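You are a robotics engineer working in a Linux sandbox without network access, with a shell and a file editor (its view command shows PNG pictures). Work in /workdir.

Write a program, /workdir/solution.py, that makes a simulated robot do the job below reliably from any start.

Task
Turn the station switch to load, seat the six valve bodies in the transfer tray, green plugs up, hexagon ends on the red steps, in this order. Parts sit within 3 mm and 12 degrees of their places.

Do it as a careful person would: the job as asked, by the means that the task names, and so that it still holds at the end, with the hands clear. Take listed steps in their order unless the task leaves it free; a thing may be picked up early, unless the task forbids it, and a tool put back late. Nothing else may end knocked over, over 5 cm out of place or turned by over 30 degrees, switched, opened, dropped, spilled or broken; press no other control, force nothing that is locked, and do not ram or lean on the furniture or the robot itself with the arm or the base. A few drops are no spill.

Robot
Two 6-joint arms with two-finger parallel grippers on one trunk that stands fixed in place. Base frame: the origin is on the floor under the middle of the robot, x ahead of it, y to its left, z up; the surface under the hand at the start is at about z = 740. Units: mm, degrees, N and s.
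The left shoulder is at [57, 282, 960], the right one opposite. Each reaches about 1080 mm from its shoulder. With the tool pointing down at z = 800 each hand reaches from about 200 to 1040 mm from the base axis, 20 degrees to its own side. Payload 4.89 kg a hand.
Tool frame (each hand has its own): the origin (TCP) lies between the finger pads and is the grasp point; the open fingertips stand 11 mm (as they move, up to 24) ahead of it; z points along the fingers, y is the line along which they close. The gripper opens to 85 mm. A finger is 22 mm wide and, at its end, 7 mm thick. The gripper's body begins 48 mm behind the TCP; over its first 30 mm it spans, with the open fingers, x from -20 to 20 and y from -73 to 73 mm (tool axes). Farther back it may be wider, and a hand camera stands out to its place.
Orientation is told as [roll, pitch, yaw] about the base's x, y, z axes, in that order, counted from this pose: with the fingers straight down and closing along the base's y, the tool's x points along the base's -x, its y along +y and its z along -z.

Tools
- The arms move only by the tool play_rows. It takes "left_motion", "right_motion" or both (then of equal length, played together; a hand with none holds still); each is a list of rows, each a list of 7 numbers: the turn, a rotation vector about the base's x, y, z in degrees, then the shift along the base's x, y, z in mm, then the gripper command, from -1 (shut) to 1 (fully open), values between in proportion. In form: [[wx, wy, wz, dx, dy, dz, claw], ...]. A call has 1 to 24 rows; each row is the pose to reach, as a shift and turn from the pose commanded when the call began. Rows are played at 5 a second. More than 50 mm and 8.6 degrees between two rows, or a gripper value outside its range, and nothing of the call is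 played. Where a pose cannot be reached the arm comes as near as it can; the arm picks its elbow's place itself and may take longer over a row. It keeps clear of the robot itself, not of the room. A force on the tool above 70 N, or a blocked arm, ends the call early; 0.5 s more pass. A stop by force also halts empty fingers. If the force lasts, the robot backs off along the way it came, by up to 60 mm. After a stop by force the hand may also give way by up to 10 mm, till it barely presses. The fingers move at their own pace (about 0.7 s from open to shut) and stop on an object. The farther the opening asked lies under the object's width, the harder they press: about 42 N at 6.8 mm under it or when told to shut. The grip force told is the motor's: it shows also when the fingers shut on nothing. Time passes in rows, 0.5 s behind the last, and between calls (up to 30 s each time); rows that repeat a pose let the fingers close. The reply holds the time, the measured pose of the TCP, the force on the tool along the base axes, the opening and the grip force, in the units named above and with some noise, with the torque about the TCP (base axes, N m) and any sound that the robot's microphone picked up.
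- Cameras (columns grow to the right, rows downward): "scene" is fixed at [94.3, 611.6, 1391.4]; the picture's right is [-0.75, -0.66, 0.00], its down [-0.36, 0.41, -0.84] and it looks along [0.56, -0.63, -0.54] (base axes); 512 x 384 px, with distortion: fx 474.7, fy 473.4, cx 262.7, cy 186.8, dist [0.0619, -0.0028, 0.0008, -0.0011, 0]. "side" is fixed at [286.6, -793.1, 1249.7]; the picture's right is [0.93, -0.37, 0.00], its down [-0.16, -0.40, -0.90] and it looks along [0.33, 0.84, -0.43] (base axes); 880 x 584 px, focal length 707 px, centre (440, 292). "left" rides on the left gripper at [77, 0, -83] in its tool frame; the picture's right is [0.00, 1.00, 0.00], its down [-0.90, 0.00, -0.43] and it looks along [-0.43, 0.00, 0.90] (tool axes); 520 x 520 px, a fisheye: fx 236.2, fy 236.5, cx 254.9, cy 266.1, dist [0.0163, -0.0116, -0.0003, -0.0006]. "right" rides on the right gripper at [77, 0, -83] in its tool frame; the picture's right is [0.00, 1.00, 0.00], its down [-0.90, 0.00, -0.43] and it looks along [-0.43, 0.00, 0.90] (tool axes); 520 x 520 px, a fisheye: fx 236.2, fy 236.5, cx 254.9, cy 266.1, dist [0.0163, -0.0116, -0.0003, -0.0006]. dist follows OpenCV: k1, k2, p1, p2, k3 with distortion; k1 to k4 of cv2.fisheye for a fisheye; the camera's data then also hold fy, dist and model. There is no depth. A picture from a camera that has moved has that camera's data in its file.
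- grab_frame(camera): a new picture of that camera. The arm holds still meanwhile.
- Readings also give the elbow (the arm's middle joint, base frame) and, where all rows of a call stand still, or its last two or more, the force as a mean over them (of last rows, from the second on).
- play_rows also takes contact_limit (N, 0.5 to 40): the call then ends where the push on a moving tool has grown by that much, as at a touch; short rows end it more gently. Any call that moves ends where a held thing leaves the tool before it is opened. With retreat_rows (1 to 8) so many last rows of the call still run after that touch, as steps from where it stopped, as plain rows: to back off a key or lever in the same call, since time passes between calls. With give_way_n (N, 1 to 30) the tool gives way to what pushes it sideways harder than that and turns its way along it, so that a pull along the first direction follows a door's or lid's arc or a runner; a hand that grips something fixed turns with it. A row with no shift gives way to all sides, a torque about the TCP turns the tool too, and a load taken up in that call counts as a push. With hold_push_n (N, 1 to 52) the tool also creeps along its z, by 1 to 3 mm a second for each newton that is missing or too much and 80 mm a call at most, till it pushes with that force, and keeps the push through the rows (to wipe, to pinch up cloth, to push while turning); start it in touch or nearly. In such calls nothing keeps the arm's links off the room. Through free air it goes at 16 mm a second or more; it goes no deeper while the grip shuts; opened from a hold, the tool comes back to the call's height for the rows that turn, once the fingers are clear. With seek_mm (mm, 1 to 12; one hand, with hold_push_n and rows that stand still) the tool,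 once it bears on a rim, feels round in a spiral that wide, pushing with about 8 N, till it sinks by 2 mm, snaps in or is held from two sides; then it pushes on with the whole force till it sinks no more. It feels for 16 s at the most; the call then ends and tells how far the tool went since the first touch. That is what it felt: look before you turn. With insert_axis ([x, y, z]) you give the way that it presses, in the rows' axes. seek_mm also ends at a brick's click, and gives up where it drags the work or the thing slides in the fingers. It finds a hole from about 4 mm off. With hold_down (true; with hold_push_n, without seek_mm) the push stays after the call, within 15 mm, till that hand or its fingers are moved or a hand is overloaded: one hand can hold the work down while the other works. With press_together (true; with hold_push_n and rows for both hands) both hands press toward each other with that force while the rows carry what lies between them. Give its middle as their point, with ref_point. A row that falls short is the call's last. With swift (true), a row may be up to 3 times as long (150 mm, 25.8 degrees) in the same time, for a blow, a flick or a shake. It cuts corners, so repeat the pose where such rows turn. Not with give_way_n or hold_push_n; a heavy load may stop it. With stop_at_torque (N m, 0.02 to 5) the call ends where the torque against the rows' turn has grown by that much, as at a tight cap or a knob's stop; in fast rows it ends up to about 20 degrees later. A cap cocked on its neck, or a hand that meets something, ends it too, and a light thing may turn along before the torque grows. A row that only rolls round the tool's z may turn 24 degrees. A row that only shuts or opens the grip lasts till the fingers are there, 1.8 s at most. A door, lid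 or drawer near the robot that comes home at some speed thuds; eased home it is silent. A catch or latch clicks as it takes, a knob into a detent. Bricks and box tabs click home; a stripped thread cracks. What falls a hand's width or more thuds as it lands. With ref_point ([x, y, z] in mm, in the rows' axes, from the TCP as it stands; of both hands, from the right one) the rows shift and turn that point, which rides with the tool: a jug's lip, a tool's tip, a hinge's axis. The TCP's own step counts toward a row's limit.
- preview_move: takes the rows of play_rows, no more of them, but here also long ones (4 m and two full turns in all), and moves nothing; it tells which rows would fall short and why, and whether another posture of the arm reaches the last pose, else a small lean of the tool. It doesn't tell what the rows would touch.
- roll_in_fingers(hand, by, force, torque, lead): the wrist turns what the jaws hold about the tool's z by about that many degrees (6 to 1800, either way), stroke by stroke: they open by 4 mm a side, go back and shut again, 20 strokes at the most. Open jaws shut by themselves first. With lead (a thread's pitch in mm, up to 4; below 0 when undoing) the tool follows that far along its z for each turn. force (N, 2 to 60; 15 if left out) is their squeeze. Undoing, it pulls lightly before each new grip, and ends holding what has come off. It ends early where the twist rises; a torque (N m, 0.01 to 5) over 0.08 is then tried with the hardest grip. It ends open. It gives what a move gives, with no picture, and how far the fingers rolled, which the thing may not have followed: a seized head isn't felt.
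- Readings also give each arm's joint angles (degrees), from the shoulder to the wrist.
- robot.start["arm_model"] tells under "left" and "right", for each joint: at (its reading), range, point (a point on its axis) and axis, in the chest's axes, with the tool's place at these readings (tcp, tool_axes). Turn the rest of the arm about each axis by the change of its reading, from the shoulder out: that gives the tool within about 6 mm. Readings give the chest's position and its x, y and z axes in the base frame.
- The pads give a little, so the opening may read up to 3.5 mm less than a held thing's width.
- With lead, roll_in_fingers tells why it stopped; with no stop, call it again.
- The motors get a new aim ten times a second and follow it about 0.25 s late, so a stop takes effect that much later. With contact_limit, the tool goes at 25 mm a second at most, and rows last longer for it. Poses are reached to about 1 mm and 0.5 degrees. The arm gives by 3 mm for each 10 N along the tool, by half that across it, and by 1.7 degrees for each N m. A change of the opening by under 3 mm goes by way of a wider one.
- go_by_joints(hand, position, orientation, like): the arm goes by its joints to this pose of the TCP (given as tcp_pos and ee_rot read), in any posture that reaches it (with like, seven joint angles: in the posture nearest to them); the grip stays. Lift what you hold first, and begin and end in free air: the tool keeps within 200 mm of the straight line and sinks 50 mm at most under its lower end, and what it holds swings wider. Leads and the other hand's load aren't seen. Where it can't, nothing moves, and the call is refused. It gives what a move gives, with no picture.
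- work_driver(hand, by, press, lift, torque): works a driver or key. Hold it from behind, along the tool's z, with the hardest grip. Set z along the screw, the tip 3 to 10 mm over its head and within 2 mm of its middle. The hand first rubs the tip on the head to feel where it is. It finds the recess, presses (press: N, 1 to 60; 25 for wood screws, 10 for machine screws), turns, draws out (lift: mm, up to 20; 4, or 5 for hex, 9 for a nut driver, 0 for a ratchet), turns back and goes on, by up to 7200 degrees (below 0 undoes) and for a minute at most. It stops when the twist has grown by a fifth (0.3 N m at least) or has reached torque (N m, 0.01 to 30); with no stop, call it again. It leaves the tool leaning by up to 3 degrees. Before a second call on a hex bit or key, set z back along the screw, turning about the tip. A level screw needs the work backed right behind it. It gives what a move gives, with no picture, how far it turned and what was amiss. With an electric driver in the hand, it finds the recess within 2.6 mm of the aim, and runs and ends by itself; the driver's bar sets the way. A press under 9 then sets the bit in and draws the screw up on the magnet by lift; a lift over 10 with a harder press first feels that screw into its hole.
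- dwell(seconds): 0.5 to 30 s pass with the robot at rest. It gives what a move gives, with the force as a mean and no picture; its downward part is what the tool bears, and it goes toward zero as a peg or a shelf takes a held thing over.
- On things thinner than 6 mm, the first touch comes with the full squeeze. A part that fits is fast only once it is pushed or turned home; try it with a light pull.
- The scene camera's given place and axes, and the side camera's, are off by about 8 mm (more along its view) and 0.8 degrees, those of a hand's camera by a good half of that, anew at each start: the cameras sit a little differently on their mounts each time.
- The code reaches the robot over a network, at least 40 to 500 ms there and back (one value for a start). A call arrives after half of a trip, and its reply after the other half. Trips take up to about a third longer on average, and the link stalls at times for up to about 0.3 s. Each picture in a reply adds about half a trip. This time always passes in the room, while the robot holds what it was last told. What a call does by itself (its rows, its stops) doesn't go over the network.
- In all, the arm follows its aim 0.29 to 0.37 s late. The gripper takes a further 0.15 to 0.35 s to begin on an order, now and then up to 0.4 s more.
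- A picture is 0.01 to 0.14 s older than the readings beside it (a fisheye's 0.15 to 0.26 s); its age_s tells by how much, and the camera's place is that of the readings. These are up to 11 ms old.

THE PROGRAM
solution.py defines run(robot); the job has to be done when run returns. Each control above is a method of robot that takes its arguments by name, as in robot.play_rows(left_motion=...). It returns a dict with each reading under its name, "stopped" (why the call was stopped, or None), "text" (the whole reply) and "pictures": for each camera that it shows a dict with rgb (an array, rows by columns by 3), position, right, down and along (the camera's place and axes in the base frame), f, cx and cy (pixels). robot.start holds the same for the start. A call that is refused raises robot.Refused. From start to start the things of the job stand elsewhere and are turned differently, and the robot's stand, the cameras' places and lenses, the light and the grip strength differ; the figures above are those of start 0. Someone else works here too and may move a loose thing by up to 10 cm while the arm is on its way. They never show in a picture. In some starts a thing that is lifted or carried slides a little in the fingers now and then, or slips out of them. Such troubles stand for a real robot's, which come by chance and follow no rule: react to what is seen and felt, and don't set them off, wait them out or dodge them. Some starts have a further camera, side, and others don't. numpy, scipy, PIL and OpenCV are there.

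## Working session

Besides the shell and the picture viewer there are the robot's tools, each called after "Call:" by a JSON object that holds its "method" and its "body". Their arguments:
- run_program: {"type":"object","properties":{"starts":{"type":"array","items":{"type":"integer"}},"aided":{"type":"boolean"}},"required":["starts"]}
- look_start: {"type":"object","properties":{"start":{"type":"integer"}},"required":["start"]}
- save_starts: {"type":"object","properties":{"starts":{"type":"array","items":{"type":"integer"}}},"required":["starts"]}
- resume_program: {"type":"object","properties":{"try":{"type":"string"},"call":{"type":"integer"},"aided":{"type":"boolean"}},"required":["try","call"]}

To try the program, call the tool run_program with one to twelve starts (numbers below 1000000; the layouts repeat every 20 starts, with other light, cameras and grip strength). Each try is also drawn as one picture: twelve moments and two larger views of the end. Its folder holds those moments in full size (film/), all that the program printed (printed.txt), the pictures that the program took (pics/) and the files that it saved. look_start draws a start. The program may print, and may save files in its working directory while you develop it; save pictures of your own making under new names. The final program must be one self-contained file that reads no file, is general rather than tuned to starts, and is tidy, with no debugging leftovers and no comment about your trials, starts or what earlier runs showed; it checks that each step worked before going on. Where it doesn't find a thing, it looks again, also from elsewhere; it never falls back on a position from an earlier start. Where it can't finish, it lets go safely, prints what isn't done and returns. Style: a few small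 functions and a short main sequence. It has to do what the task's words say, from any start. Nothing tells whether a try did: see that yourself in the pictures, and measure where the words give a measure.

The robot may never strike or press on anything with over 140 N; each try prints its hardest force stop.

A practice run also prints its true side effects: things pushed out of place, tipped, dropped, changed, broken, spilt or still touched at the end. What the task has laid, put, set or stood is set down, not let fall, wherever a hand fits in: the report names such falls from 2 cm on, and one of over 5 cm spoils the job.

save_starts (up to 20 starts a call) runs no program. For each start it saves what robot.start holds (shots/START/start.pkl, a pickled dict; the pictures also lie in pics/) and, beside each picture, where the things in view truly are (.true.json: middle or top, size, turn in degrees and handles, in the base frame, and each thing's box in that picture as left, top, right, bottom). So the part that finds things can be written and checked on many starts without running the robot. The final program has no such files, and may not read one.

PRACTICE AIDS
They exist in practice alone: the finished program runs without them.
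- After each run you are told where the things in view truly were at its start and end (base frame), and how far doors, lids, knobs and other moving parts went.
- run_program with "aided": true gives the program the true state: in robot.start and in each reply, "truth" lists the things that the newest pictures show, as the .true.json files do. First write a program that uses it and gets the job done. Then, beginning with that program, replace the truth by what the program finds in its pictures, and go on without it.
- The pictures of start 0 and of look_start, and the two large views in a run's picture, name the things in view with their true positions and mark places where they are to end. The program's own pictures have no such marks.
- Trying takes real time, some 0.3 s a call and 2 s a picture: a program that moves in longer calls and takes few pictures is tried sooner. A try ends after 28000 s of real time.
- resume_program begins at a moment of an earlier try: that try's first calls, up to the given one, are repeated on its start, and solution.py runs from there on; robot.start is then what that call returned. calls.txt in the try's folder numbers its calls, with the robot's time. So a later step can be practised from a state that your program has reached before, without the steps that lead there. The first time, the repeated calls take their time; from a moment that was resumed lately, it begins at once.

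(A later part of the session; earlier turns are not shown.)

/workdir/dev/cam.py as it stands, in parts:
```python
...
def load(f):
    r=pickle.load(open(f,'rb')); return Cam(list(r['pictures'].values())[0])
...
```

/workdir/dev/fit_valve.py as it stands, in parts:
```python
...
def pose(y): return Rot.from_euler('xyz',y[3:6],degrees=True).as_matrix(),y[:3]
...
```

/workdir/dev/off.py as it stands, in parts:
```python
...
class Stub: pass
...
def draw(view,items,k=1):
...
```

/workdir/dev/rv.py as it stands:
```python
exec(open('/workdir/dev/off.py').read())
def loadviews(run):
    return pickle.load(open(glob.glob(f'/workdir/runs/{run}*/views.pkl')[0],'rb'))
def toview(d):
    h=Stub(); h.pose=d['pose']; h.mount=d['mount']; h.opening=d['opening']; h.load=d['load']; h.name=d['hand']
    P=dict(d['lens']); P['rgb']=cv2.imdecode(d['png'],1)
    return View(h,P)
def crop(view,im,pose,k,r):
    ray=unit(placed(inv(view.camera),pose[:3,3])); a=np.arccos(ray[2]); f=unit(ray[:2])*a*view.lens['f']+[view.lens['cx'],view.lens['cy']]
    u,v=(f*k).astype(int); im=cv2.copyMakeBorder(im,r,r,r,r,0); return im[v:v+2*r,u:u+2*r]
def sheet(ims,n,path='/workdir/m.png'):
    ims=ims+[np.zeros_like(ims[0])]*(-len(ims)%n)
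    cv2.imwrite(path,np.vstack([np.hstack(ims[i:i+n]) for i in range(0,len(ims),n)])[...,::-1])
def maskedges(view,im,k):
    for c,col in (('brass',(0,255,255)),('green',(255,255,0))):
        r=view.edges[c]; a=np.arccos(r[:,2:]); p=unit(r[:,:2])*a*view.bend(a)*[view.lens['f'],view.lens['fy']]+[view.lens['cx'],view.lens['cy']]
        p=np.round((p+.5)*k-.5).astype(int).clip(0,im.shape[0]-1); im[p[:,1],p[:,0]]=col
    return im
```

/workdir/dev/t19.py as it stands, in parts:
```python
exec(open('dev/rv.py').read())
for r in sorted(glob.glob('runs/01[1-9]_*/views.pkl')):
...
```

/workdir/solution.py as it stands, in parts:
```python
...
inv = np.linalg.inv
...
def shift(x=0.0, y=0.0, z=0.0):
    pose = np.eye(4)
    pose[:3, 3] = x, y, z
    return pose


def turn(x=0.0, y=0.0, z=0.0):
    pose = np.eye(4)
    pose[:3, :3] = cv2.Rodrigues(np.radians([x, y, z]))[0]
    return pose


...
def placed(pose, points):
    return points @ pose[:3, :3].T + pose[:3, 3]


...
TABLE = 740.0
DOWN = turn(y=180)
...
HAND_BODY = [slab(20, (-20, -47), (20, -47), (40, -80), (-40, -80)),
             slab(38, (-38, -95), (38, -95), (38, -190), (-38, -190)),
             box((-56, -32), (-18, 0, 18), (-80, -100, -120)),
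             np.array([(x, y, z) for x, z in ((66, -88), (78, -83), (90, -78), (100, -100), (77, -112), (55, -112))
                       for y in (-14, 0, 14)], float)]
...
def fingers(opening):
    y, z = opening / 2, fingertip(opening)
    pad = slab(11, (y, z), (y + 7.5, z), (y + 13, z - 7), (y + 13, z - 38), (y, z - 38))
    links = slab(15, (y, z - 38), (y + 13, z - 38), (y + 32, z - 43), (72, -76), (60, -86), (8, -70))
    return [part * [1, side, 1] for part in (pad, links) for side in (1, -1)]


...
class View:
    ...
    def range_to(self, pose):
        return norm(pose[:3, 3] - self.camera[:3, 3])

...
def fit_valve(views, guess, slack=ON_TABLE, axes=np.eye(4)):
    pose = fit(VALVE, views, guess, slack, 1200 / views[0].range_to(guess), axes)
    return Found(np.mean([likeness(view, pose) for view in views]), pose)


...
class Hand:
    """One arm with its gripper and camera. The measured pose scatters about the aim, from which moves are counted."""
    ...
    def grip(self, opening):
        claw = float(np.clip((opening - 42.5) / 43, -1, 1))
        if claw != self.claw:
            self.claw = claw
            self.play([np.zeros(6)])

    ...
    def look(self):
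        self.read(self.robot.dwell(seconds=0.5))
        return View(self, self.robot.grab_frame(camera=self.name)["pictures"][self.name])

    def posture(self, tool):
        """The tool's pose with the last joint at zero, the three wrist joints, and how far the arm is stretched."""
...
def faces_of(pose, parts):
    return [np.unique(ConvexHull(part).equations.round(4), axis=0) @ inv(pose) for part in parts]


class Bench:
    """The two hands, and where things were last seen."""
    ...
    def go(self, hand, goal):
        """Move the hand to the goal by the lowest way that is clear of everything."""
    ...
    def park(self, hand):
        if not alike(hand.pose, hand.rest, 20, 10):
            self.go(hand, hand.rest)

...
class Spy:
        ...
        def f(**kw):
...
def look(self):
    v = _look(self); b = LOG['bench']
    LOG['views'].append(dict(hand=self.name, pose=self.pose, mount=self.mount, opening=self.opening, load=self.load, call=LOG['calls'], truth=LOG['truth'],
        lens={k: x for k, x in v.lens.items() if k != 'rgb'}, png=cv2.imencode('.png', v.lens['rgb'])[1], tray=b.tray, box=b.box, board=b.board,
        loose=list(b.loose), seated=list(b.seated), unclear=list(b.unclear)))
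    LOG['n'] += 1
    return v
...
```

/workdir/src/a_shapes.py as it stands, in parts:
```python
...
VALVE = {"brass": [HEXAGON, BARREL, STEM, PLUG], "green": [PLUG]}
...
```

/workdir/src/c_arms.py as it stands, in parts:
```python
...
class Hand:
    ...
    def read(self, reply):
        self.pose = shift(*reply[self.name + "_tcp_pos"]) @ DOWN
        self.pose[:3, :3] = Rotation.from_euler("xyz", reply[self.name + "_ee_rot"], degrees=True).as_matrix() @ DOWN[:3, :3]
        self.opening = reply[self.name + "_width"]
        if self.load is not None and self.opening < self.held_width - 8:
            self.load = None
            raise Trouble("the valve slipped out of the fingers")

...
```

Call:
{"method": "run_program", "body": {"starts": [8,11,89,42,77,33]}}

```text
start 8: the program ran to its end; ended at 517 s after 225 calls; force stops 0; side effects: none; picture: runs/019_start8/film.png
truly, at the start (base frame, mm): station switch middle [738.0, 285.0, 806.0], turned to -40.0 degrees (shut -40.0, open 40.0); transfer tray middle [731.0, 43.0, 751.0], turned -12.0 degrees; plugged valve body middle [706.0, -213.0, 769.0], turned 143.0 degrees; plugged valve body middle [602.0, -130.0, 769.0], turned 38.0 degrees; plugged valve body middle [754.0, -336.0, 769.0], turned -109.0 degrees; plugged valve body middle [670.0, -429.0, 769.0], turned -59.0 degrees; plugged valve body middle [842.0, -207.0, 769.0], turned 104.0 degrees; plugged valve body middle [1005.0, -345.0, 769.0], turned 57.0 degrees
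truly, at the end (base frame, mm): station switch middle [738.0, 285.0, 806.0], turned to 40.0 degrees (shut -40.0, open 40.0); transfer tray middle [731.0, 43.0, 751.0], turned -12.0 degrees; plugged valve body middle [650.0, 22.0, 779.0], turned 78.0 degrees; plugged valve body middle [664.0, 94.0, 779.0], turned -101.0 degrees; plugged valve body middle [740.0, 78.0, 779.0], turned -101.0 degrees; plugged valve body middle [723.0, 7.0, 779.0], turned 78.0 degrees; plugged valve body middle [813.0, 63.0, 779.0], turned -102.0 degrees; plugged valve body middle [799.0, -8.0, 779.0], turned 78.0 degrees
truly, parts that move: station switch turns from -40 (shut) to 40 (open) degrees: -40 at the start, -40 to 40 on the way, 40 at the end
Done: the switch is at LOAD and all six valves are seated.

start 11: the program ran to its end; ended at 442 s after 229 calls; force stops 0; side effects: none; picture: runs/019_start11/film.png
truly, at the start (base frame, mm): station switch middle [638.0, 335.0, 806.0], turned to -40.0 degrees (shut -40.0, open 40.0); transfer tray middle [670.0, 104.0, 751.0], turned 4.0 degrees; plugged valve body middle [468.0, 65.0, 769.0], turned -98.0 degrees; plugged valve body middle [821.0, -294.0, 769.0], turned 144.0 degrees; plugged valve body middle [511.0, -32.0, 769.0], turned -151.0 degrees; plugged valve body middle [519.0, -259.0, 769.0], turned 33.0 degrees; plugged valve body middle [693.0, -63.0, 769.0], turned -18.0 degrees; plugged valve body middle [678.0, -229.0, 769.0], turned -72.0 degrees
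truly, at the end (base frame, mm): station switch middle [638.0, 335.0, 806.0], turned to 40.0 degrees (shut -40.0, open 40.0); transfer tray middle [670.0, 104.0, 751.0], turned 4.0 degrees; plugged valve body middle [747.0, 72.0, 779.0], turned 94.0 degrees; plugged valve body middle [743.0, 145.0, 779.0], turned -87.0 degrees; plugged valve body middle [590.0, 136.0, 779.0], turned -86.0 degrees; plugged valve body middle [671.0, 67.0, 779.0], turned 94.0 degrees; plugged valve body middle [596.0, 63.0, 779.0], turned 93.0 degrees; plugged valve body middle [667.0, 140.0, 779.0], turned -86.0 degrees
truly, parts that move: station switch turns from -40 (shut) to 40 (open) degrees: -40 at the start, -40 to 40 on the way, 40 at the end
Done: the switch is at LOAD and all six valves are seated.

start 89: the program ran to its end; ended at 835 s after 419 calls; force stops 0; side effects: none; picture: runs/019_start89/film.png
truly, at the start (base frame, mm): station switch middle [688.0, 285.0, 806.0], turned to -40.0 degrees (shut -40.0, open 40.0); transfer tray middle [703.0, 57.0, 751.0], turned 169.0 degrees; plugged valve body middle [598.0, -236.0, 769.0], turned 41.0 degrees; plugged valve body middle [508.0, 28.0, 769.0], turned 14.0 degrees; plugged valve body middle [843.0, -255.0, 769.0], turned 104.0 degrees; plugged valve body middle [790.0, -166.0, 769.0], turned -155.0 degrees; plugged valve body middle [463.0, -110.0, 769.0], turned 90.0 degrees; plugged valve body middle [883.0, -345.0, 769.0], turned 6.0 degrees
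truly, at the end (base frame, mm): station switch middle [688.0, 285.0, 806.0], turned to 39.8 degrees (shut -40.0, open 40.0); transfer tray middle [703.0, 57.0, 751.0], turned 169.0 degrees; plugged valve body middle [622.0, 34.0, 779.0], turned 80.0 degrees; plugged valve body middle [697.0, 21.0, 779.0], turned 79.0 degrees; plugged valve body middle [785.0, 78.0, 779.0], turned -101.0 degrees; plugged valve body middle [771.0, 7.0, 779.0], turned 79.0 degrees; plugged valve body middle [710.0, 93.0, 779.0], turned -101.0 degrees; plugged valve body middle [635.0, 106.0, 779.0], turned -101.0 degrees
truly, parts that move: station switch turns from -40 (shut) to 40 (open) degrees: -40 at the start, -40 to 40 on the way, 39.8 at the end
Looking again: the valve slipped out of the fingers
Looking again: the valve slipped out of the fingers
Looking again: the valve slipped out of the fingers
Looking again: the valve slipped out of the fingers
Looking again: the valve slipped out of the fingers
Done: the switch is at LOAD and all six valves are seated.

start 42: the program ran to its end; ended at 536 s after 256 calls; force stops 0; side effects: none; picture: runs/019_start42/film.png
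truly, at the start (base frame, mm): station switch middle [788.0, 385.0, 806.0], turned to -40.0 degrees (shut -40.0, open 40.0); transfer tray middle [623.0, 244.0, 751.0], turned 138.0 degrees; plugged valve body middle [780.0, -148.0, 769.0], turned -55.0 degrees; plugged valve body middle [703.0, 4.0, 769.0], turned -4.0 degrees; plugged valve body middle [680.0, -122.0, 769.0], turned -149.0 degrees; plugged valve body middle [620.0, -282.0, 769.0], turned 15.0 degrees; plugged valve body middle [874.0, -230.0, 769.0], turned 139.0 degrees; plugged valve body middle [922.0, -84.0, 769.0], turned -75.0 degrees
truly, at the end (base frame, mm): station switch middle [788.0, 385.0, 806.0], turned to 40.0 degrees (shut -40.0, open 40.0); transfer tray middle [623.0, 244.0, 751.0], turned 138.0 degrees; plugged valve body middle [646.0, 272.0, 779.0], turned -132.0 degrees; plugged valve body middle [704.0, 220.0, 779.0], turned -132.0 degrees; plugged valve body middle [599.0, 216.0, 779.0], turned 48.0 degrees; plugged valve body middle [592.0, 323.0, 779.0], turned -132.0 degrees; plugged valve body middle [543.0, 267.0, 779.0], turned 48.0 degrees; plugged valve body middle [655.0, 166.0, 779.0], turned 48.0 degrees
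truly, parts that move: station switch turns from -40 (shut) to 40 (open) degrees: -40 at the start, -40 to 40 on the way, 40 at the end
Looking again: the fingers did not close on the valve as they should
Done: the switch is at LOAD and all six valves are seated.

start 77: the program ran to its end; ended at 616 s after 313 calls; force stops 0; side effects: none; picture: runs/019_start77/film.png
truly, at the start (base frame, mm): station switch middle [638.0, 335.0, 806.0], turned to -40.0 degrees (shut -40.0, open 40.0); transfer tray middle [722.0, 85.0, 751.0], turned -80.0 degrees; plugged valve body middle [660.0, -135.0, 769.0], turned -125.0 degrees; plugged valve body middle [501.0, -67.0, 769.0], turned 148.0 degrees; plugged valve body middle [783.0, -291.0, 769.0], turned 170.0 degrees; plugged valve body middle [458.0, -274.0, 769.0], turned 84.0 degrees; plugged valve body middle [622.0, -355.0, 769.0], turned 56.0 degrees; plugged valve body middle [759.0, -118.0, 769.0], turned -99.0 degrees
truly, at the end (base frame, mm): station switch middle [638.0, 335.0, 806.0], turned to 40.0 degrees (shut -40.0, open 40.0); transfer tray middle [722.0, 85.0, 751.0], turned -80.0 degrees; plugged valve body middle [744.0, 167.0, 779.0], turned -170.0 degrees; plugged valve body middle [757.0, 92.0, 779.0], turned -170.0 degrees; plugged valve body middle [686.0, 80.0, 779.0], turned 10.0 degrees; plugged valve body middle [673.0, 154.0, 779.0], turned 10.0 degrees; plugged valve body middle [770.0, 17.0, 779.0], turned -170.0 degrees; plugged valve body middle [699.0, 4.0, 779.0], turned 10.0 degrees
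truly, parts that move: station switch turns from -40 (shut) to 40 (open) degrees: -40 at the start, -40 to 40 on the way, 40 at the end
Looking again: the valve slipped out of the fingers
Looking again: the valve slipped out of the fingers
Done: the switch is at LOAD and all six valves are seated.

start 33: the program ran to its end; ended at 819 s after 418 calls; force stops 0; side effects: pressed on load bench with the arm or base; picture: runs/019_start33/film.png
truly, at the start (base frame, mm): station switch middle [738.0, 385.0, 806.0], turned to -40.0 degrees (shut -40.0, open 40.0); transfer tray middle [801.0, 68.0, 751.0], turned -86.0 degrees; plugged valve body middle [867.0, -260.0, 769.0], turned 71.0 degrees; plugged valve body middle [790.0, -217.0, 769.0], turned -119.0 degrees; plugged valve body middle [641.0, -279.0, 769.0], turned -32.0 degrees; plugged valve body middle [654.0, 10.0, 769.0], turned 98.0 degrees; plugged valve body middle [855.0, -120.0, 769.0], turned 33.0 degrees; plugged valve body middle [703.0, -191.0, 769.0], turned -135.0 degrees
truly, at the end (base frame, mm): station switch middle [738.0, 385.0, 806.0], turned to 40.0 degrees (shut -40.0, open 40.0); transfer tray middle [801.0, 68.0, 751.0], turned -86.0 degrees; plugged valve body middle [843.0, -7.0, 779.0], turned -177.0 degrees; plugged valve body middle [765.0, 65.0, 779.0], turned 3.0 degrees; plugged valve body middle [392.0, -131.0, 758.0], turned 92.0 degrees; plugged valve body middle [833.0, 147.0, 779.0], turned -177.0 degrees; plugged valve body middle [769.0, -11.0, 779.0], turned 3.0 degrees; plugged valve body middle [837.0, 69.0, 779.0], turned -177.0 degrees
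truly, parts that move: station switch turns from -40 (shut) to 40 (open) degrees: -40 at the start, -40 to 40 on the way, 40 at the end
Looking again: the fingers did not close on the valve as they should
Looking again: the valve slipped out of the fingers
Looking again: the valve slipped out of the fingers
Looking again: things do not lie as they did
Trying again: the valve does not go into its pocket
Trying again: the arm was held up
Trying again: the arm was held up
Trying again: the arm was held up
Trying again: the arm was held up
Not done: the valve could not be set down; 5 of 6 valves are seated.
```

```bash
cd /workdir; cut -c1-330 runs/019_start33/log.txt | grep -vE "take_stock|check_tray" | tail -62 | cut -c1-900; grep HELDUP runs/019_start33/log.txt | head -2
```

```text
[376s c193 p39] pick_up width 41.9 cpu 0.7
[384s c197 p40] check_grip fit [-0.6  0.   1.6 -0.   0.2 -0. ] 0.80 w41.9 change [0. 0. 0. 0. 0. 0.] like 0.69 cpu 0.2
[391s c201 p41] check_grip fit [ 0.1  0.   1.3  0.   0.8 -0. ] 0.77 w41.9 change [0. 0. 0. 0. 0. 0.] like 0.65 cpu 0.2
[396s c203 p41]     press [-0.  -0.8  0.3 -0.1  0.  -0.1] w 41.9
[399s c205 p41] set_down tray (801.2,67.8,740.0 y93.5 t0.0) cpu 1.5
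[411s c212 p43] plan right valve (789.8,-216.7,761.0 y-118.0 t0.0) grasp w42 x9 cost-1 tilt0 -> (764.4,65.2,771.0 y3.5 t0.0) cpu 1.0
[437s c222 p44] pick_up width 42.0 cpu 1.0
[442s c225 p45] check_grip fit [-0.9 -0.   1.7 -0.  -0.5  0. ] 0.82 w42.0 change [0. 0. 0. 0. 0. 0.] like 0.67 cpu 0.1
[449s c229 p46] check_grip fit [-0.1 -0.   1.9  0.   1.3  0. ] 0.71 w42.0 change [0. 0. 0. 0. 0. 0.] like 0.63 cpu 0.2
[454s c231 p46]     press [-0.3  0.3  0.2 -0.3  0.1 -0.2] w 42.0
[457s c233 p46] set_down tray (800.6,67.1,740.0 y93.5 t0.0) cpu 1.5
[465s c240 p48] plan right valve (640.2,-279.0,761.0 y-33.2 t0.0) grasp w42 x9 cost-1 tilt0 -> (769.3,-10.3,771.0 y3.4 t0.0) cpu 0.6
[485s c249 p49]     play_rows  stopped in row 4 (right hand): the held thing left the tool; the commanded pose is now the measured one  [647.9, -283.0, 860.0] F [0.5, 0.4, 0.9] w 0.0 32.6
[485s c249 p49] pick_up TROUBLE the valve slipped out of the fingers
[517s c268 p55] any_valve_near at [ 670.4 -236.5] score 0.81 (668.5,-235.7,760.1 y-32.9 t110.2) each [0.76, 0.84, 0.82] cpu 9.0
[517s c268 p55] plan right valve (668.5,-235.7,760.1 y-32.9 t110.2) grasp w54 x0 cost9 tilt2 -> (600.0,-80.0,761.0 y0.0 t112.0) cpu 1.5
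[542s c277 p56] pick_up width 53.5 cpu 0.7
[545s c280 p57] check_grip fit [-0.1  0.   4.9 -0.   3.5 -0. ] 0.90 w53.5 change [-0.1  0.   4.9 -0.   3.5 -0. ] like 0.90 cpu 0.1
[551s c284 p58] check_grip fit [ 0.1  0.  -0.1  0.   0.4 -0. ] 0.89 w53.5 change [0. 0. 0. 0. 0. 0.] like 0.89 cpu 0.1
[556s c286 p58]     press (601.1,-79.2,760.0 y0.1 t111.8) w 53.5
[560s c288 p58] set_down tray (801.3,67.3,740.0 y93.5 t0.0) cpu 1.1
[569s c295 p60] plan right valve (600.0,-80.0,761.0 y0.0 t112.0) grasp w54 x0 cost8 tilt62 -> (600.0,-80.0,761.0 y0.0 t0.0) cpu 0.7
[588s c304 p61] pick_up width 53.7 cpu 0.6
[596s c308 p62] check_grip fit [ 0.1 -0.   0.2 -0.   5.2 -0. ] 0.79 w53.7 change [ 0.1 -0.   0.2 -0.   5.2 -0. ] like 0.79 cpu 0.1
[602s c312 p63] check_grip fit [ 0.1 -0.  -0.4  0.   1.2 -0. ] 0.80 w53.7 change [0. 0. 0. 0. 0. 0.] like 0.78 cpu 0.2
[608s c314 p63]     press (599.3,-79.5,773.3 y-0.1 t0.2) w 54.0
[611s c316 p63] set_down tray (801.2,67.3,740.0 y93.4 t0.0) cpu 1.2
[621s c323 p65] plan right valve (776.3,-122.2,761.0 y14.0 t0.0) grasp w42 x9 cost-1 tilt0 -> (769.4,-10.4,771.0 y3.5 t0.0) cpu 0.7
[639s c332 p66] pick_up width 42.0 cpu 0.7
[641s c335 p67] check_grip fit [ 0.1 -0.   0.9 -0.  -0.6  0. ] 0.74 w42.0 change [0. 0. 0. 0. 0. 0.] like 0.66 cpu 0.2
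[648s c339 p68] check_grip fit [0.6 0.  1.7 0.  1.3 0. ] 0.69 w42.0 change [0. 0. 0. 0. 0. 0.] like 0.57 cpu 0.1
[653s c341 p68]     press [-0.2  0.1  0.1 -0.1  0.  -0.2] w 42.0
[657s c343 p68] set_down tray (801.6,67.1,740.0 y93.4 t0.0) cpu 1.5
[665s c350 p70] plan left valve (600.0,-80.0,761.0 y0.0 t0.0) grasp w42 x9 cost0 tilt0 -> (760.1,140.8,771.0 y3.5 t0.0) cpu 0.7
[684s c356 p71] pick_up TROUBLE things do not lie as they did
[698s c364 p73] plan left valve (602.5,-22.4,761.0 y-178.2 t0.0) grasp w42 x9 cost0 tilt0 -> (759.9,140.2,771.0 y3.6 t0.0) cpu 0.5
[720s c374 p74] pick_up width 43.3 cpu 0.6
[728s c378 p75] check_grip fit [ 4.   0.  -1.1 -0.  12.2 -0. ] 0.28 w43.3 change [ 2.7 -0.   5.3 -0.  -2.7 -0. ] like 0.45 cpu 2.5
[738s c382 p76] check_grip fit [ 2.2  0.  -9.7 -0.  11.6 -0. ] 0.37 w43.3 change [  5.4   0.  -20.3  -0.   30.8  -0. ] like 0.44 cpu 1.9
[745s c384 p76]     press [-0.7 -0.5 22.1 -0.5 -0.3 -0. ] w 43.3
[750s c386 p76]     press [-1.3  0.2 22.5  0.1  0.3  0. ] w 43.3
[755s c388 p76]     press [ 1.3 -0.5 21.9  0.2 -0.  -0.1] w 43.3
[759s c390 p76]     press [-1.5  0.7 22.  -0.1 -0.2  0.2] w 43.3
[764s c392 p76]     press [ 2.3  0.1 20.9  0.1  0.4  0.1] w 43.3
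[769s c394 p76]     press [ 0.1  0.2 20.6 -0.1 -0.1 -0.3] w 43.3
[769s c394 p76] set_down TROUBLE the valve does not go into its pocket
[773s c398 p77] check_grip fit [-0.3  0.   4.1 -0.   4.5  0. ] 0.26 w43.3 change [ -5.8   0.   22.3   0.  -27.2  -0. ] like 0.45 cpu 2.2
[782s c402 p78] check_grip fit [-0.   0.   0.5  0.  -1.5 -0. ] 0.44 w43.3 change [-27.4   0.   18.4  -0.   83.2   0. ] like 0.56 cpu 2.1
[788s c403 p78]     play_rows  stopped in row 13 (left hand): the arm was blocked (forearm on something outside); the commanded pose is now t  [575.2, -79.4, 807.1] F [1.1, -1.9, -2.6] w 43.3 42.5
[789s c404 p78] HELDUP left [575.3 -79.5 806.2] miss [20.5  0.5 39.3  7.5 15.3 -1.8] 15 roll -13 stretch 534 time: 787.8 | left_tcp_pos: [575.2, -79.4, 807.1] | left_ee_rot: [18.5, -67.4, -19.9] | left_ft_force: [1.1, -1.9, -2.6] | left_torque: [0.05, 0.05, 0.17] | left_width: 43.3 | left_grip_force: 42.5 | left_joint angles: [4
[789s c404 p78] set_down TROUBLE the arm was held up
[793s c406 p78]     play_rows  stopped in row 3 (left hand): the arm was blocked (forearm on something outside); the commanded pose is now th  [562.1, -79.7, 868.6] F [0.3, -0.1, -2.1] w 43.3 42.2
[795s c407 p78] HELDUP left [562.1 -79.7 868.5] miss [ 7.3  0.3 33.6  2.7  5.  -0.5] 3 roll -9 stretch 539 time: 793.2 | left_tcp_pos: [562.1, -79.7, 868.6] | left_ee_rot: [13.5, -78.5, -14.0] | left_ft_force: [0.3, -0.1, -2.1] | left_torque: [-0.02, 0.03, -0.02] | left_width: 43.3 | left_grip_force: 42.2 | left_joint angles: [4
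[795s c407 p78] set_down TROUBLE the arm was held up
[798s c409 p78]     play_rows  stopped in row 3 (left hand): the arm was blocked (forearm on something outside); the commanded pose is now th  [557.4, -81.4, 885.8] F [0.3, -1.3, -2.9] w 43.3 42.4
[800s c410 p78] HELDUP left [557.3 -81.4 886. ] miss [ 2.5 -1.4 51.1  0.8  1.4 -0.2] 3 roll -8 stretch 545 time: 798.3 | left_tcp_pos: [557.4, -81.4, 885.8] | left_ee_rot: [6.1, -82.2, -6.3] | left_ft_force: [0.3, -1.3, -2.9] | left_torque: [0.01, 0.07, -0.02] | left_width: 43.3 | left_grip_force: 42.4 | left_joint angles: [49.0
[800s c410 p78] set_down TROUBLE the arm was held up
[804s c412 p78]     play_rows  stopped in row 3 (left hand): the arm was blocked (forearm on something outside); the commanded pose is now th  [555.0, -81.5, 891.5] F [-0.5, 0.5, -2.0] w 43.3 42.1
[805s c413 p78] HELDUP left [555.  -81.4 891.6] miss [ 0.2 -1.4 56.7  0.2  0.2 -0.3] 3 roll -7 stretch 546 time: 803.5 | left_tcp_pos: [555.0, -81.5, 891.5] | left_ee_rot: [2.0, -83.6, -2.3] | left_ft_force: [-0.5, 0.5, -2.0] | left_torque: [0.05, 0.04, 0.01] | left_width: 43.3 | left_grip_force: 42.1 | left_joint angles: [49.2,
[805s c413 p78] set_down TROUBLE the arm was held up
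[812s c415 p78]     play_rows feel stopped in row 11 (left hand): the arm was blocked (forearm on something outside); the commanded pose is now t  [554.9, -81.9, 894.7] F [0.5, 0.9, -0.8] w 42.1 0.0
[819s c418 p78] end cpu 120
[789s c404 p78] HELDUP left [575.3 -79.5 806.2] miss [20.5  0.5 39.3  7.5 15.3 -1.8] 15 roll -13 stretch 534 time: 787.8 | left_tcp_pos: [575.2, -79.4, 807.1] | left_ee_rot: [18.5, -67.4, -19.9] | left_ft_force: [1.1, -1.9, -2.6] | left_torque: [0.05, 0.05, 0.17] | left_width: 43.3 | left_grip_force: 42.5 | left_joint angles: [46.4, 60.0, 0.0, 98.4, 218.7, 132.5, 13.5] | left_elbow: [308.7, 149.1, 1174.6] | right_tcp_pos: [421.2, -561.4, 1097.8] | right_ee_rot: [0.2, 0.1, 0.4] | right_ft_force: [-0.5, -0.6, 0.2] | right_torque: [0.0, -0.04, -0.02] | right_width: 84.3 | right_grip_force: 0.1 | right_joint angles: [-41.5, -17.2, 0.0, 111.0, 93.6, 89.9, -41.9] | right_elbow: [-31.6, -330.0, 1366.2] | left joints allow a turn about the tool's z of: [180.0, -160.0] | the left forearm leant on something, up to 343 N | chest position: [-0.5, 
[795s c407 p78] HELDUP left [562.1 -79.7 868.5] miss [ 7.3  0.3 33.6  2.7  5.  -0.5] 3 roll -9 stretch 539 time: 793.2 | left_tcp_pos: [562.1, -79.7, 868.6] | left_ee_rot: [13.5, -78.5, -14.0] | left_ft_force: [0.3, -0.1, -2.1] | left_torque: [-0.02, 0.03, -0.02] | left_width: 43.3 | left_grip_force: 42.2 | left_joint angles: [48.3, 58.9, 0.0, 97.6, 230.1, 136.9, 9.5] | left_elbow: [296.8, 142.3, 1179.4] | right_tcp_pos: [422.1, -561.8, 1096.7] | right_ee_rot: [0.2, 0.1, 0.4] | right_ft_force: [0.0, -0.2, 0.7] | right_torque: [-0.01, 0.01, 0.02] | right_width: 84.3 | right_grip_force: 0.0 | right_joint angles: [-41.6, -17.1, 0.0, 111.0, 93.7, 89.9, -41.9] | right_elbow: [-31.6, -330.0, 1366.2] | left joints allow a turn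 about the tool's z of: [180.0, -160.0] | the left forearm leant on something, up to 118 N | chest position: [-0.1, 
```

View /workdir/runs/019_start33/film.png

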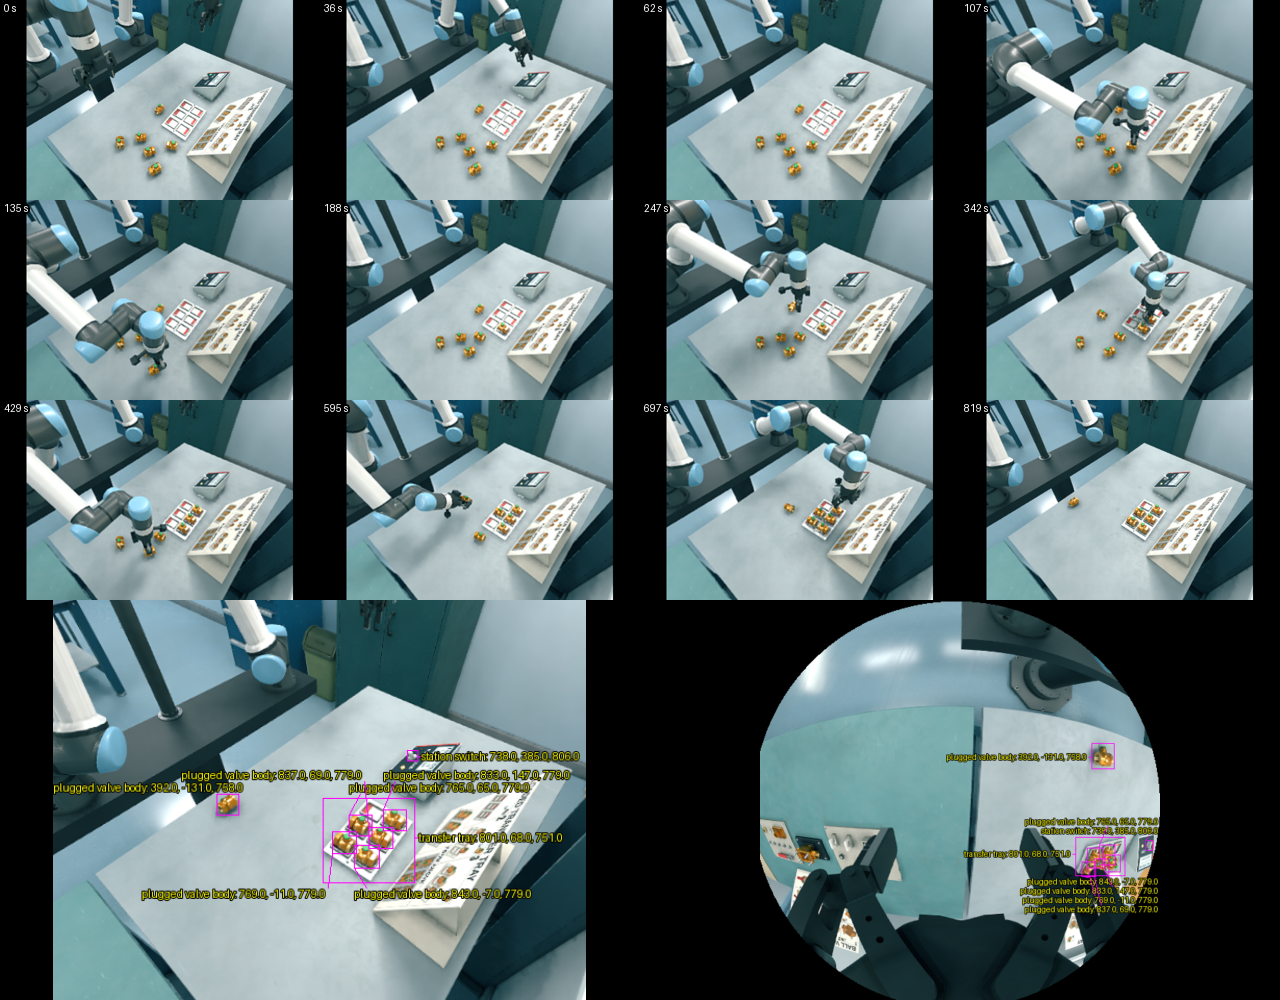

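```bash
cd /workdir && cat > dev/t21.py <<'E'
exec(open('dev/rv.py').read())
import sys
ims=[]
for a in sys.argv[1:]:
    run,ns=a.split(':'); D=pickle.load(open(f'runs/{run}/views.pkl','rb'))
    for n in map(int,ns.split(',')):
        n%=len(D); d=D[n]; v=toview(d); nx=D[min(n+1,len(D)-1)]
        P=[(p,VALVE['brass'],(255,0,255)) for p in list(nx['loose'])+[e['search'][2][1] for e in D[n:n+3] if 'search' in e]]
        if d['load'] is not None: P+=[(d['pose']@d['load'],VALVE['brass'],(0,255,255))]
        im=draw(v,P)[:440].copy(); cv2.putText(im,str(n),(5,25),0,.9,(255,255,0),2); ims.append(im)
sheet(ims,4)
E
python3 dev/t21.py 019_start33:60,61,62,63,70,71,72,73,74,75,76,77; grep -E " p7[0-4]\]" runs/019_start33/log.txt | cut -c1-250
```

```text
[665s c350 p70] take_stock seated 5 unclear [] loose (600.0,-80.0,761.0 y0.0 t0.0) cpu 0.3
[665s c350 p70] take_stock seated 5 unclear [] loose (600.0,-80.0,761.0 y0.0 t0.0) cpu 0.4
[665s c350 p70] check_tray tray (801.2,67.4,740.0 y93.5 t0.0) seated [-1.   0.7 -1.4 -0.4  0.2 -1.3] [-0.1  0.5 -1.6  0.9  0.1  0.5] [ 0.1 -0.8 -1.3  1.6 -0.3 -0.4] [ 0.3  0.  -1.2 -0.6 -0.3 -0.8] [ 0.5  0.2 -1.   0.4 -0.6 -0.7] n5 cpu 4.4
[665s c350 p70] plan left valve (600.0,-80.0,761.0 y0.0 t0.0) grasp w42 x9 cost0 tilt0 -> (760.1,140.8,771.0 y3.5 t0.0) cpu 0.7
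[684s c356 p71] take_stock seated 5 unclear [[610.0, -22.0]] loose  cpu 0.7
[684s c356 p71] pick_up TROUBLE things do not lie as they did
[698s c364 p73] take_stock seated 5 unclear [] loose (602.5,-22.4,761.0 y-178.2 t0.0) cpu 0.5
[698s c364 p73] take_stock seated 5 unclear [] loose (602.5,-22.4,761.0 y-178.2 t0.0) cpu 0.3
[698s c364 p73] check_tray tray (801.2,66.9,740.0 y93.6 t0.0) seated [-0.5  0.4 -0.9 -0.6 -0.1  0.7] [ 0.4  0.1 -0.8 -0.5 -0.4  0.6] [ 0.3 -1.3 -0.2  0.2 -0.1 -0.3] [ 0.1  0.2 -0.9  0.2  0.  -0.6] [-0.2  0.1 -0.8  0.6  0.5 -0.5] n5 cpu 4.8
[698s c364 p73] plan left valve (602.5,-22.4,761.0 y-178.2 t0.0) grasp w42 x9 cost0 tilt0 -> (759.9,140.2,771.0 y3.6 t0.0) cpu 0.5
[711s c369 p74] take_stock seated 5 unclear [] loose (601.5,-21.5,761.0 y-179.9 t0.0) cpu 0.3
[720s c374 p74] pick_up width 43.3 cpu 0.6
```

View /workdir/m.png

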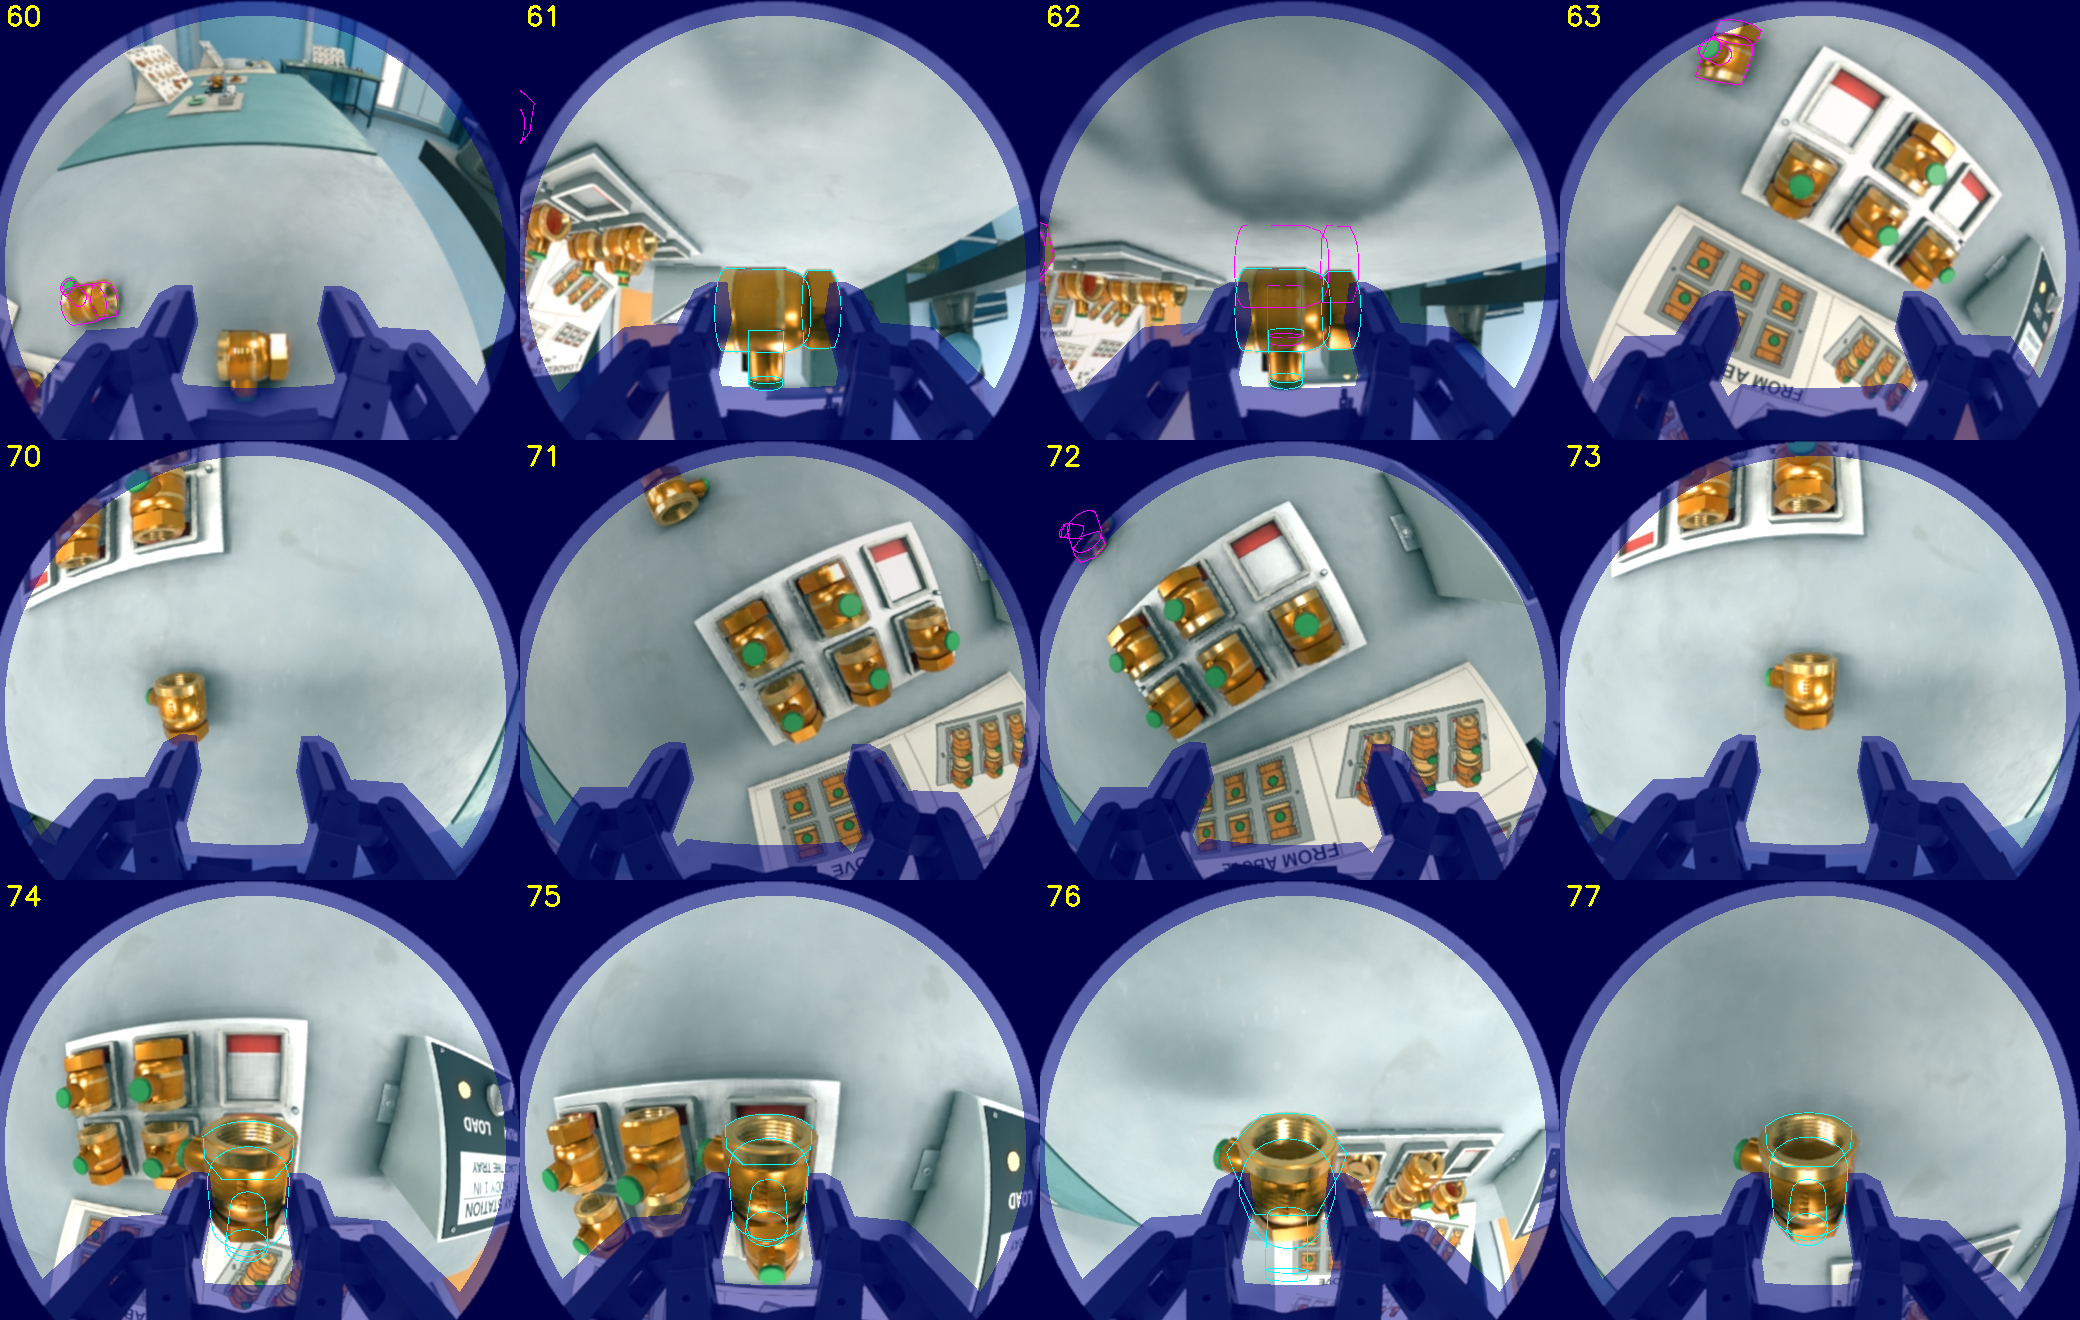

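```bash
cd /workdir && cat > dev/t22.py <<'E'
exec(open('dev/rv.py').read())
st=pickle.load(open('shots/33/start.pkl','rb')); r=Stub(); r.start=st; b=Bench(r); h=b.left
for p,e in (([575.2,-79.4,807.1],[18.5,-67.4,-19.9]),([562.1,-79.7,868.6],[13.5,-78.5,-14]),([555,-81.5,891.5],[2,-83.6,-2.3])):
    h.read({'left_tcp_pos':p,'left_ee_rot':e,'left_width':43}); print(h.posture(h.pose).wrist[:,2]-740,h.room(h.pose,[],[]))
D=pickle.load(open('runs/019_start33/views.pkl','rb'))
d=D[62]; T=d['pose'].copy(); v=T@d['load']; T[2,3]+=773.3-v[2,3]; print('tool z',T[:3,2],'x',T[:3,0],T[:3,3],'gaps',[round(placed(T,p)[:,2].min()-740,1) for p in HAND_BODY+fingers(54)], b.right.posture(T).wrist[:,2]-740, D[62]['mount'][:3,3])
for n in (71,73):
    v=toview(D[n]); p=D[n+1]['loose'][0] if n==71 else D[n]['loose'][0]; f=fit_valve([v],p); print(n,f.score,v.range_to(p))
E
python3 dev/t22.py
cat src/*.py > solution.py; cat >> solution.py <<'E'

import pickle
def run(robot):
    b = Bench(robot); out = []
    b.park(b.left)
    b.right.grip(54)
    for k, (yaw, eye) in enumerate(((0, (700, 0, 960)), (0, (720, 0, 1010)), (90, (700, 0, 980)))):
        b.go(b.right, shift(640, -200, 880) @ turn(z=yaw) @ DOWN)
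        cam = np.eye(4); cam[:3, :3] = np.c_[[1, 0, 0], [0, 0, -1], [0, 1, 0]] @ turn(y=180)[:3, :3] @ turn(z=180)[:3, :3]
        cam = shift(*eye) @ cam @ turn(x=0)
        best = None
        for roll in range(0, 360, 30):
            for pitch in (0, 15, 30, -15, -30):
                tool = cam @ turn(z=roll) @ turn(x=pitch) @ inv(b.left.mount)
                room = b.left.room(tool, fingers(85), faces_of(b.right.pose, HAND_BODY + fingers(54)), floor=TABLE + 130)
                if room > 30 and (best is None or tool[2, 2] < best[2, 2]): best = tool
        print(best)
        b.go(b.left, best)
        v = b.left.look()
        out.append(dict(pose=b.left.pose, mount=b.left.mount, opening=b.left.opening, load=None, hand='left', lens={k: x for k, x in v.lens.items() if k != 'rgb'}, png=cv2.imencode('.png', v.lens['rgb'])[1], other=b.right.pose))
        b.park(b.left)
    pickle.dump(out, open('views.pkl', 'wb'))
E
python3 -c "import solution"
```

```text
[155.29  68.35  68.35] 3.352552600763147
[175.51  79.62  79.62] 14.620682932806972
[178.46  79.88  79.88] 14.884068967121834
tool z [ 0.    0.82 -0.57] x [ 0.   -0.57 -0.82] [599.3  -89.5  781.59] gaps [np.float64(51.9), np.float64(64.5), np.float64(113.5), np.float64(12.2), np.float64(21.1), np.float64(21.2), np.float64(39.4), np.float64(39.6)] [179.7 179.9 179.9] [ 70.19  -2.04 -81.23]Traceback (most recent call last):
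  File "/workdir/dev/t22.py", line 8, in <module>
    v=toview(D[n]); p=D[n+1]['loose'][0] if n==71 else D[n]['loose'][0]; f=fit_valve([v],p); print(n,f.score,v.range_to(p))
                      ~~~~~~~~~~~~~~~^^^
IndexError: list index out of range
```

```bash
cd /workdir && cat > dev/t23.py <<'E'
exec(open('dev/rv.py').read())
import solution as S
st=pickle.load(open('shots/0/start.pkl','rb')); r=Stub(); r.start=st
def follow(self,path):
    self.pose=path[-1] if path else self.pose
S.Hand.follow=follow; S.Hand.grip=lambda s,w:None
def look(s):
    v=Stub(); v.lens={'rgb':np.zeros((4,4,3),np.uint8)}; print('cam',(s.pose@s.mount)[:3].round(2)); return v
S.Hand.look=look
os.chdir('/tmp'); S.run(r)
E
PYTHONPATH=/workdir python3 dev/t23.py
```

```text
Traceback (most recent call last):
  File "/workdir/dev/t23.py", line 1, in <module>
    exec(open('dev/rv.py').read())
    ~~~~^^^^^^^^^^^^^^^^^^^^^^^^^^
  File "<string>", line 1, in <module>
  File "<string>", line 1, in <module>
ModuleNotFoundError: No module named 'cv2'
```

```bash
cd /workdir && sed -i 's/^import solution as S/sys.path.insert(0,"\/workdir"); import solution as S/' dev/t23.py && python3 dev/t23.py
```

```text
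[[  -0.45    0.87   -0.22  716.41]
 [   0.43   -0.     -0.9  -107.64]
 [  -0.78   -0.5    -0.37  989.4 ]
 [   0.      0.      0.      1.  ]]
cam [[  0.87   0.5    0.   700.  ]
 [ -0.     0.    -1.     0.01]
 [ -0.5    0.87   0.   960.  ]]
[[  -0.28    0.87   -0.41  707.24]
 [   0.82    0.     -0.57 -110.06]
 [  -0.49   -0.5    -0.71  988.88]
 [   0.      0.      0.      1.  ]]
cam [[   0.87    0.43   -0.25  720.  ]
 [  -0.     -0.5    -0.87    0.01]
 [  -0.5     0.75   -0.43 1010.  ]]
[[   0.49    0.5     0.71  721.12]
 [   0.82    0.     -0.57 -110.06]
 [  -0.28    0.87   -0.41  967.24]
 [   0.      0.      0.      1.  ]]
cam [[  0.5   -0.75   0.43 700.  ]
 [ -0.    -0.5   -0.87   0.01]
 [  0.87   0.43  -0.25 980.  ]]
```

```bash
cd /workdir && sed -i 's/((0, (700, 0, 960)), (0, (720, 0, 1010)), (90, (700, 0, 980)))/((0, (560, 30, 970)), (0, (550, 40, 1020)), (90, (640, 70, 980)), (-90, (640, 30, 980)))/' solution.py && python3 dev/t23.py | grep -A2 cam
```

```text
cam [[  1.     0.    -0.   560.  ]
 [ -0.    -0.5   -0.87  30.01]
 [  0.     0.87  -0.5  970.  ]]
--
cam [[   1.      0.     -0.    550.  ]
 [  -0.     -0.5    -0.87   40.01]
 [   0.      0.87   -0.5  1020.  ]]
--
cam [[  1.     0.    -0.   640.  ]
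 [ -0.    -0.5   -0.87  70.01]
 [  0.     0.87  -0.5  980.  ]]
--
cam [[  0.87  -0.5   -0.   640.  ]
 [ -0.     0.    -1.    30.01]
 [  0.5    0.87   0.   980.  ]]
```

Call:
{"method": "run_program", "body": {"starts": [0], "aided": true}}

```text
start 0: the program ran to its end; ended at 66 s after 25 calls; force stops 0; side effects: none; picture: runs/020_start0/film.png
truly, at the start (base frame, mm): station switch middle [638.0, 335.0, 806.0], turned to -40.0 degrees (shut -40.0, open 40.0); transfer tray middle [593.0, 106.0, 751.0], turned -30.0 degrees; plugged valve body middle [773.0, -222.0, 769.0], turned -136.0 degrees; plugged valve body middle [751.0, -134.0, 769.0], turned 3.0 degrees; plugged valve body middle [469.0, -311.0, 769.0], turned -158.0 degrees; plugged valve body middle [731.0, -307.0, 769.0], turned 25.0 degrees; plugged valve body middle [562.0, -243.0, 769.0], turned 117.0 degrees; plugged valve body middle [446.0, -72.0, 769.0], turned -99.0 degrees
truly, at the end (base frame, mm): station switch middle [638.0, 335.0, 806.0], turned to -40.0 degrees (shut -40.0, open 40.0); transfer tray middle [593.0, 106.0, 751.0], turned -30.0 degrees; plugged valve body middle [773.0, -222.0, 769.0], turned -136.0 degrees; plugged valve body middle [751.0, -134.0, 769.0], turned 3.0 degrees; plugged valve body middle [469.0, -311.0, 769.0], turned -158.0 degrees; plugged valve body middle [731.0, -307.0, 769.0], turned 25.0 degrees; plugged valve body middle [562.0, -243.0, 769.0], turned 117.0 degrees; plugged valve body middle [446.0, -72.0, 769.0], turned -99.0 degrees; leaflet middle [921.0, -4.0, 873.0], turned -90.0 degrees
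truly, parts that move: station switch turns from -40 (shut) to 40 (open) degrees: -40 at the start, -40 to -40 on the way, -40 at the end
[[-1.18197544e-03  9.99997575e-01 -1.00629692e-03  5.59507438e+02]
 [ 8.23864865e-01  4.21957612e-04 -5.66680226e-01 -8.00551008e+01]
 [-5.66678023e-01 -1.50387748e-03 -8.23863850e-01  9.45331416e+02]
 [ 0.00000000e+00  0.00000000e+00  0.00000000e+00  1.00000000e+00]]
[[-1.18197544e-03  9.99997575e-01 -1.00629692e-03  5.49507438e+02]
 [ 8.23864865e-01  4.21957612e-04 -5.66680226e-01 -7.00551008e+01]
 [-5.66678023e-01 -1.50387748e-03 -8.23863850e-01  9.95331416e+02]
 [ 0.00000000e+00  0.00000000e+00  0.00000000e+00  1.00000000e+00]]
[[-1.18197544e-03  9.99997575e-01 -1.00629692e-03  6.39507438e+02]
 [ 8.23864865e-01  4.21957612e-04 -5.66680226e-01 -4.00551008e+01]
 [-5.66678023e-01 -1.50387748e-03 -8.23863850e-01  9.55331416e+02]
 [ 0.00000000e+00  0.00000000e+00  0.00000000e+00  1.00000000e+00]]
[[ 4.50321378e-01  8.66779991e-01  2.14201977e-01  6.22741464e+02]
 [ 4.30148891e-01 -3.86512728e-04 -9.02691396e-01 -7.76448051e+01]
 [-7.82343456e-01  4.98688167e-01 -3.73021301e-01  1.00890754e+03]
 [ 0.00000000e+00  0.00000000e+00  0.00000000e+00  1.00000000e+00]]
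```

```bash
cd /workdir && cat > dev/t24.py <<'E'
exec(open('dev/rv.py').read())
D=loadviews('020_start0'); ims=[]
for d in D:
    v=toview(d); v.lens['rgb']=(255*(v.lens['rgb']/255.)**.6).astype(np.uint8); v.hidden[:]=False
    im=draw(v,[(d['other'],HAND_BODY+fingers(54),(255,0,255))],2)[::-1,::-1]
    ims.append(im[100:900,100:1000])
sheet(ims,2)
E
python3 dev/t24.py
```

```text
(no output)
```

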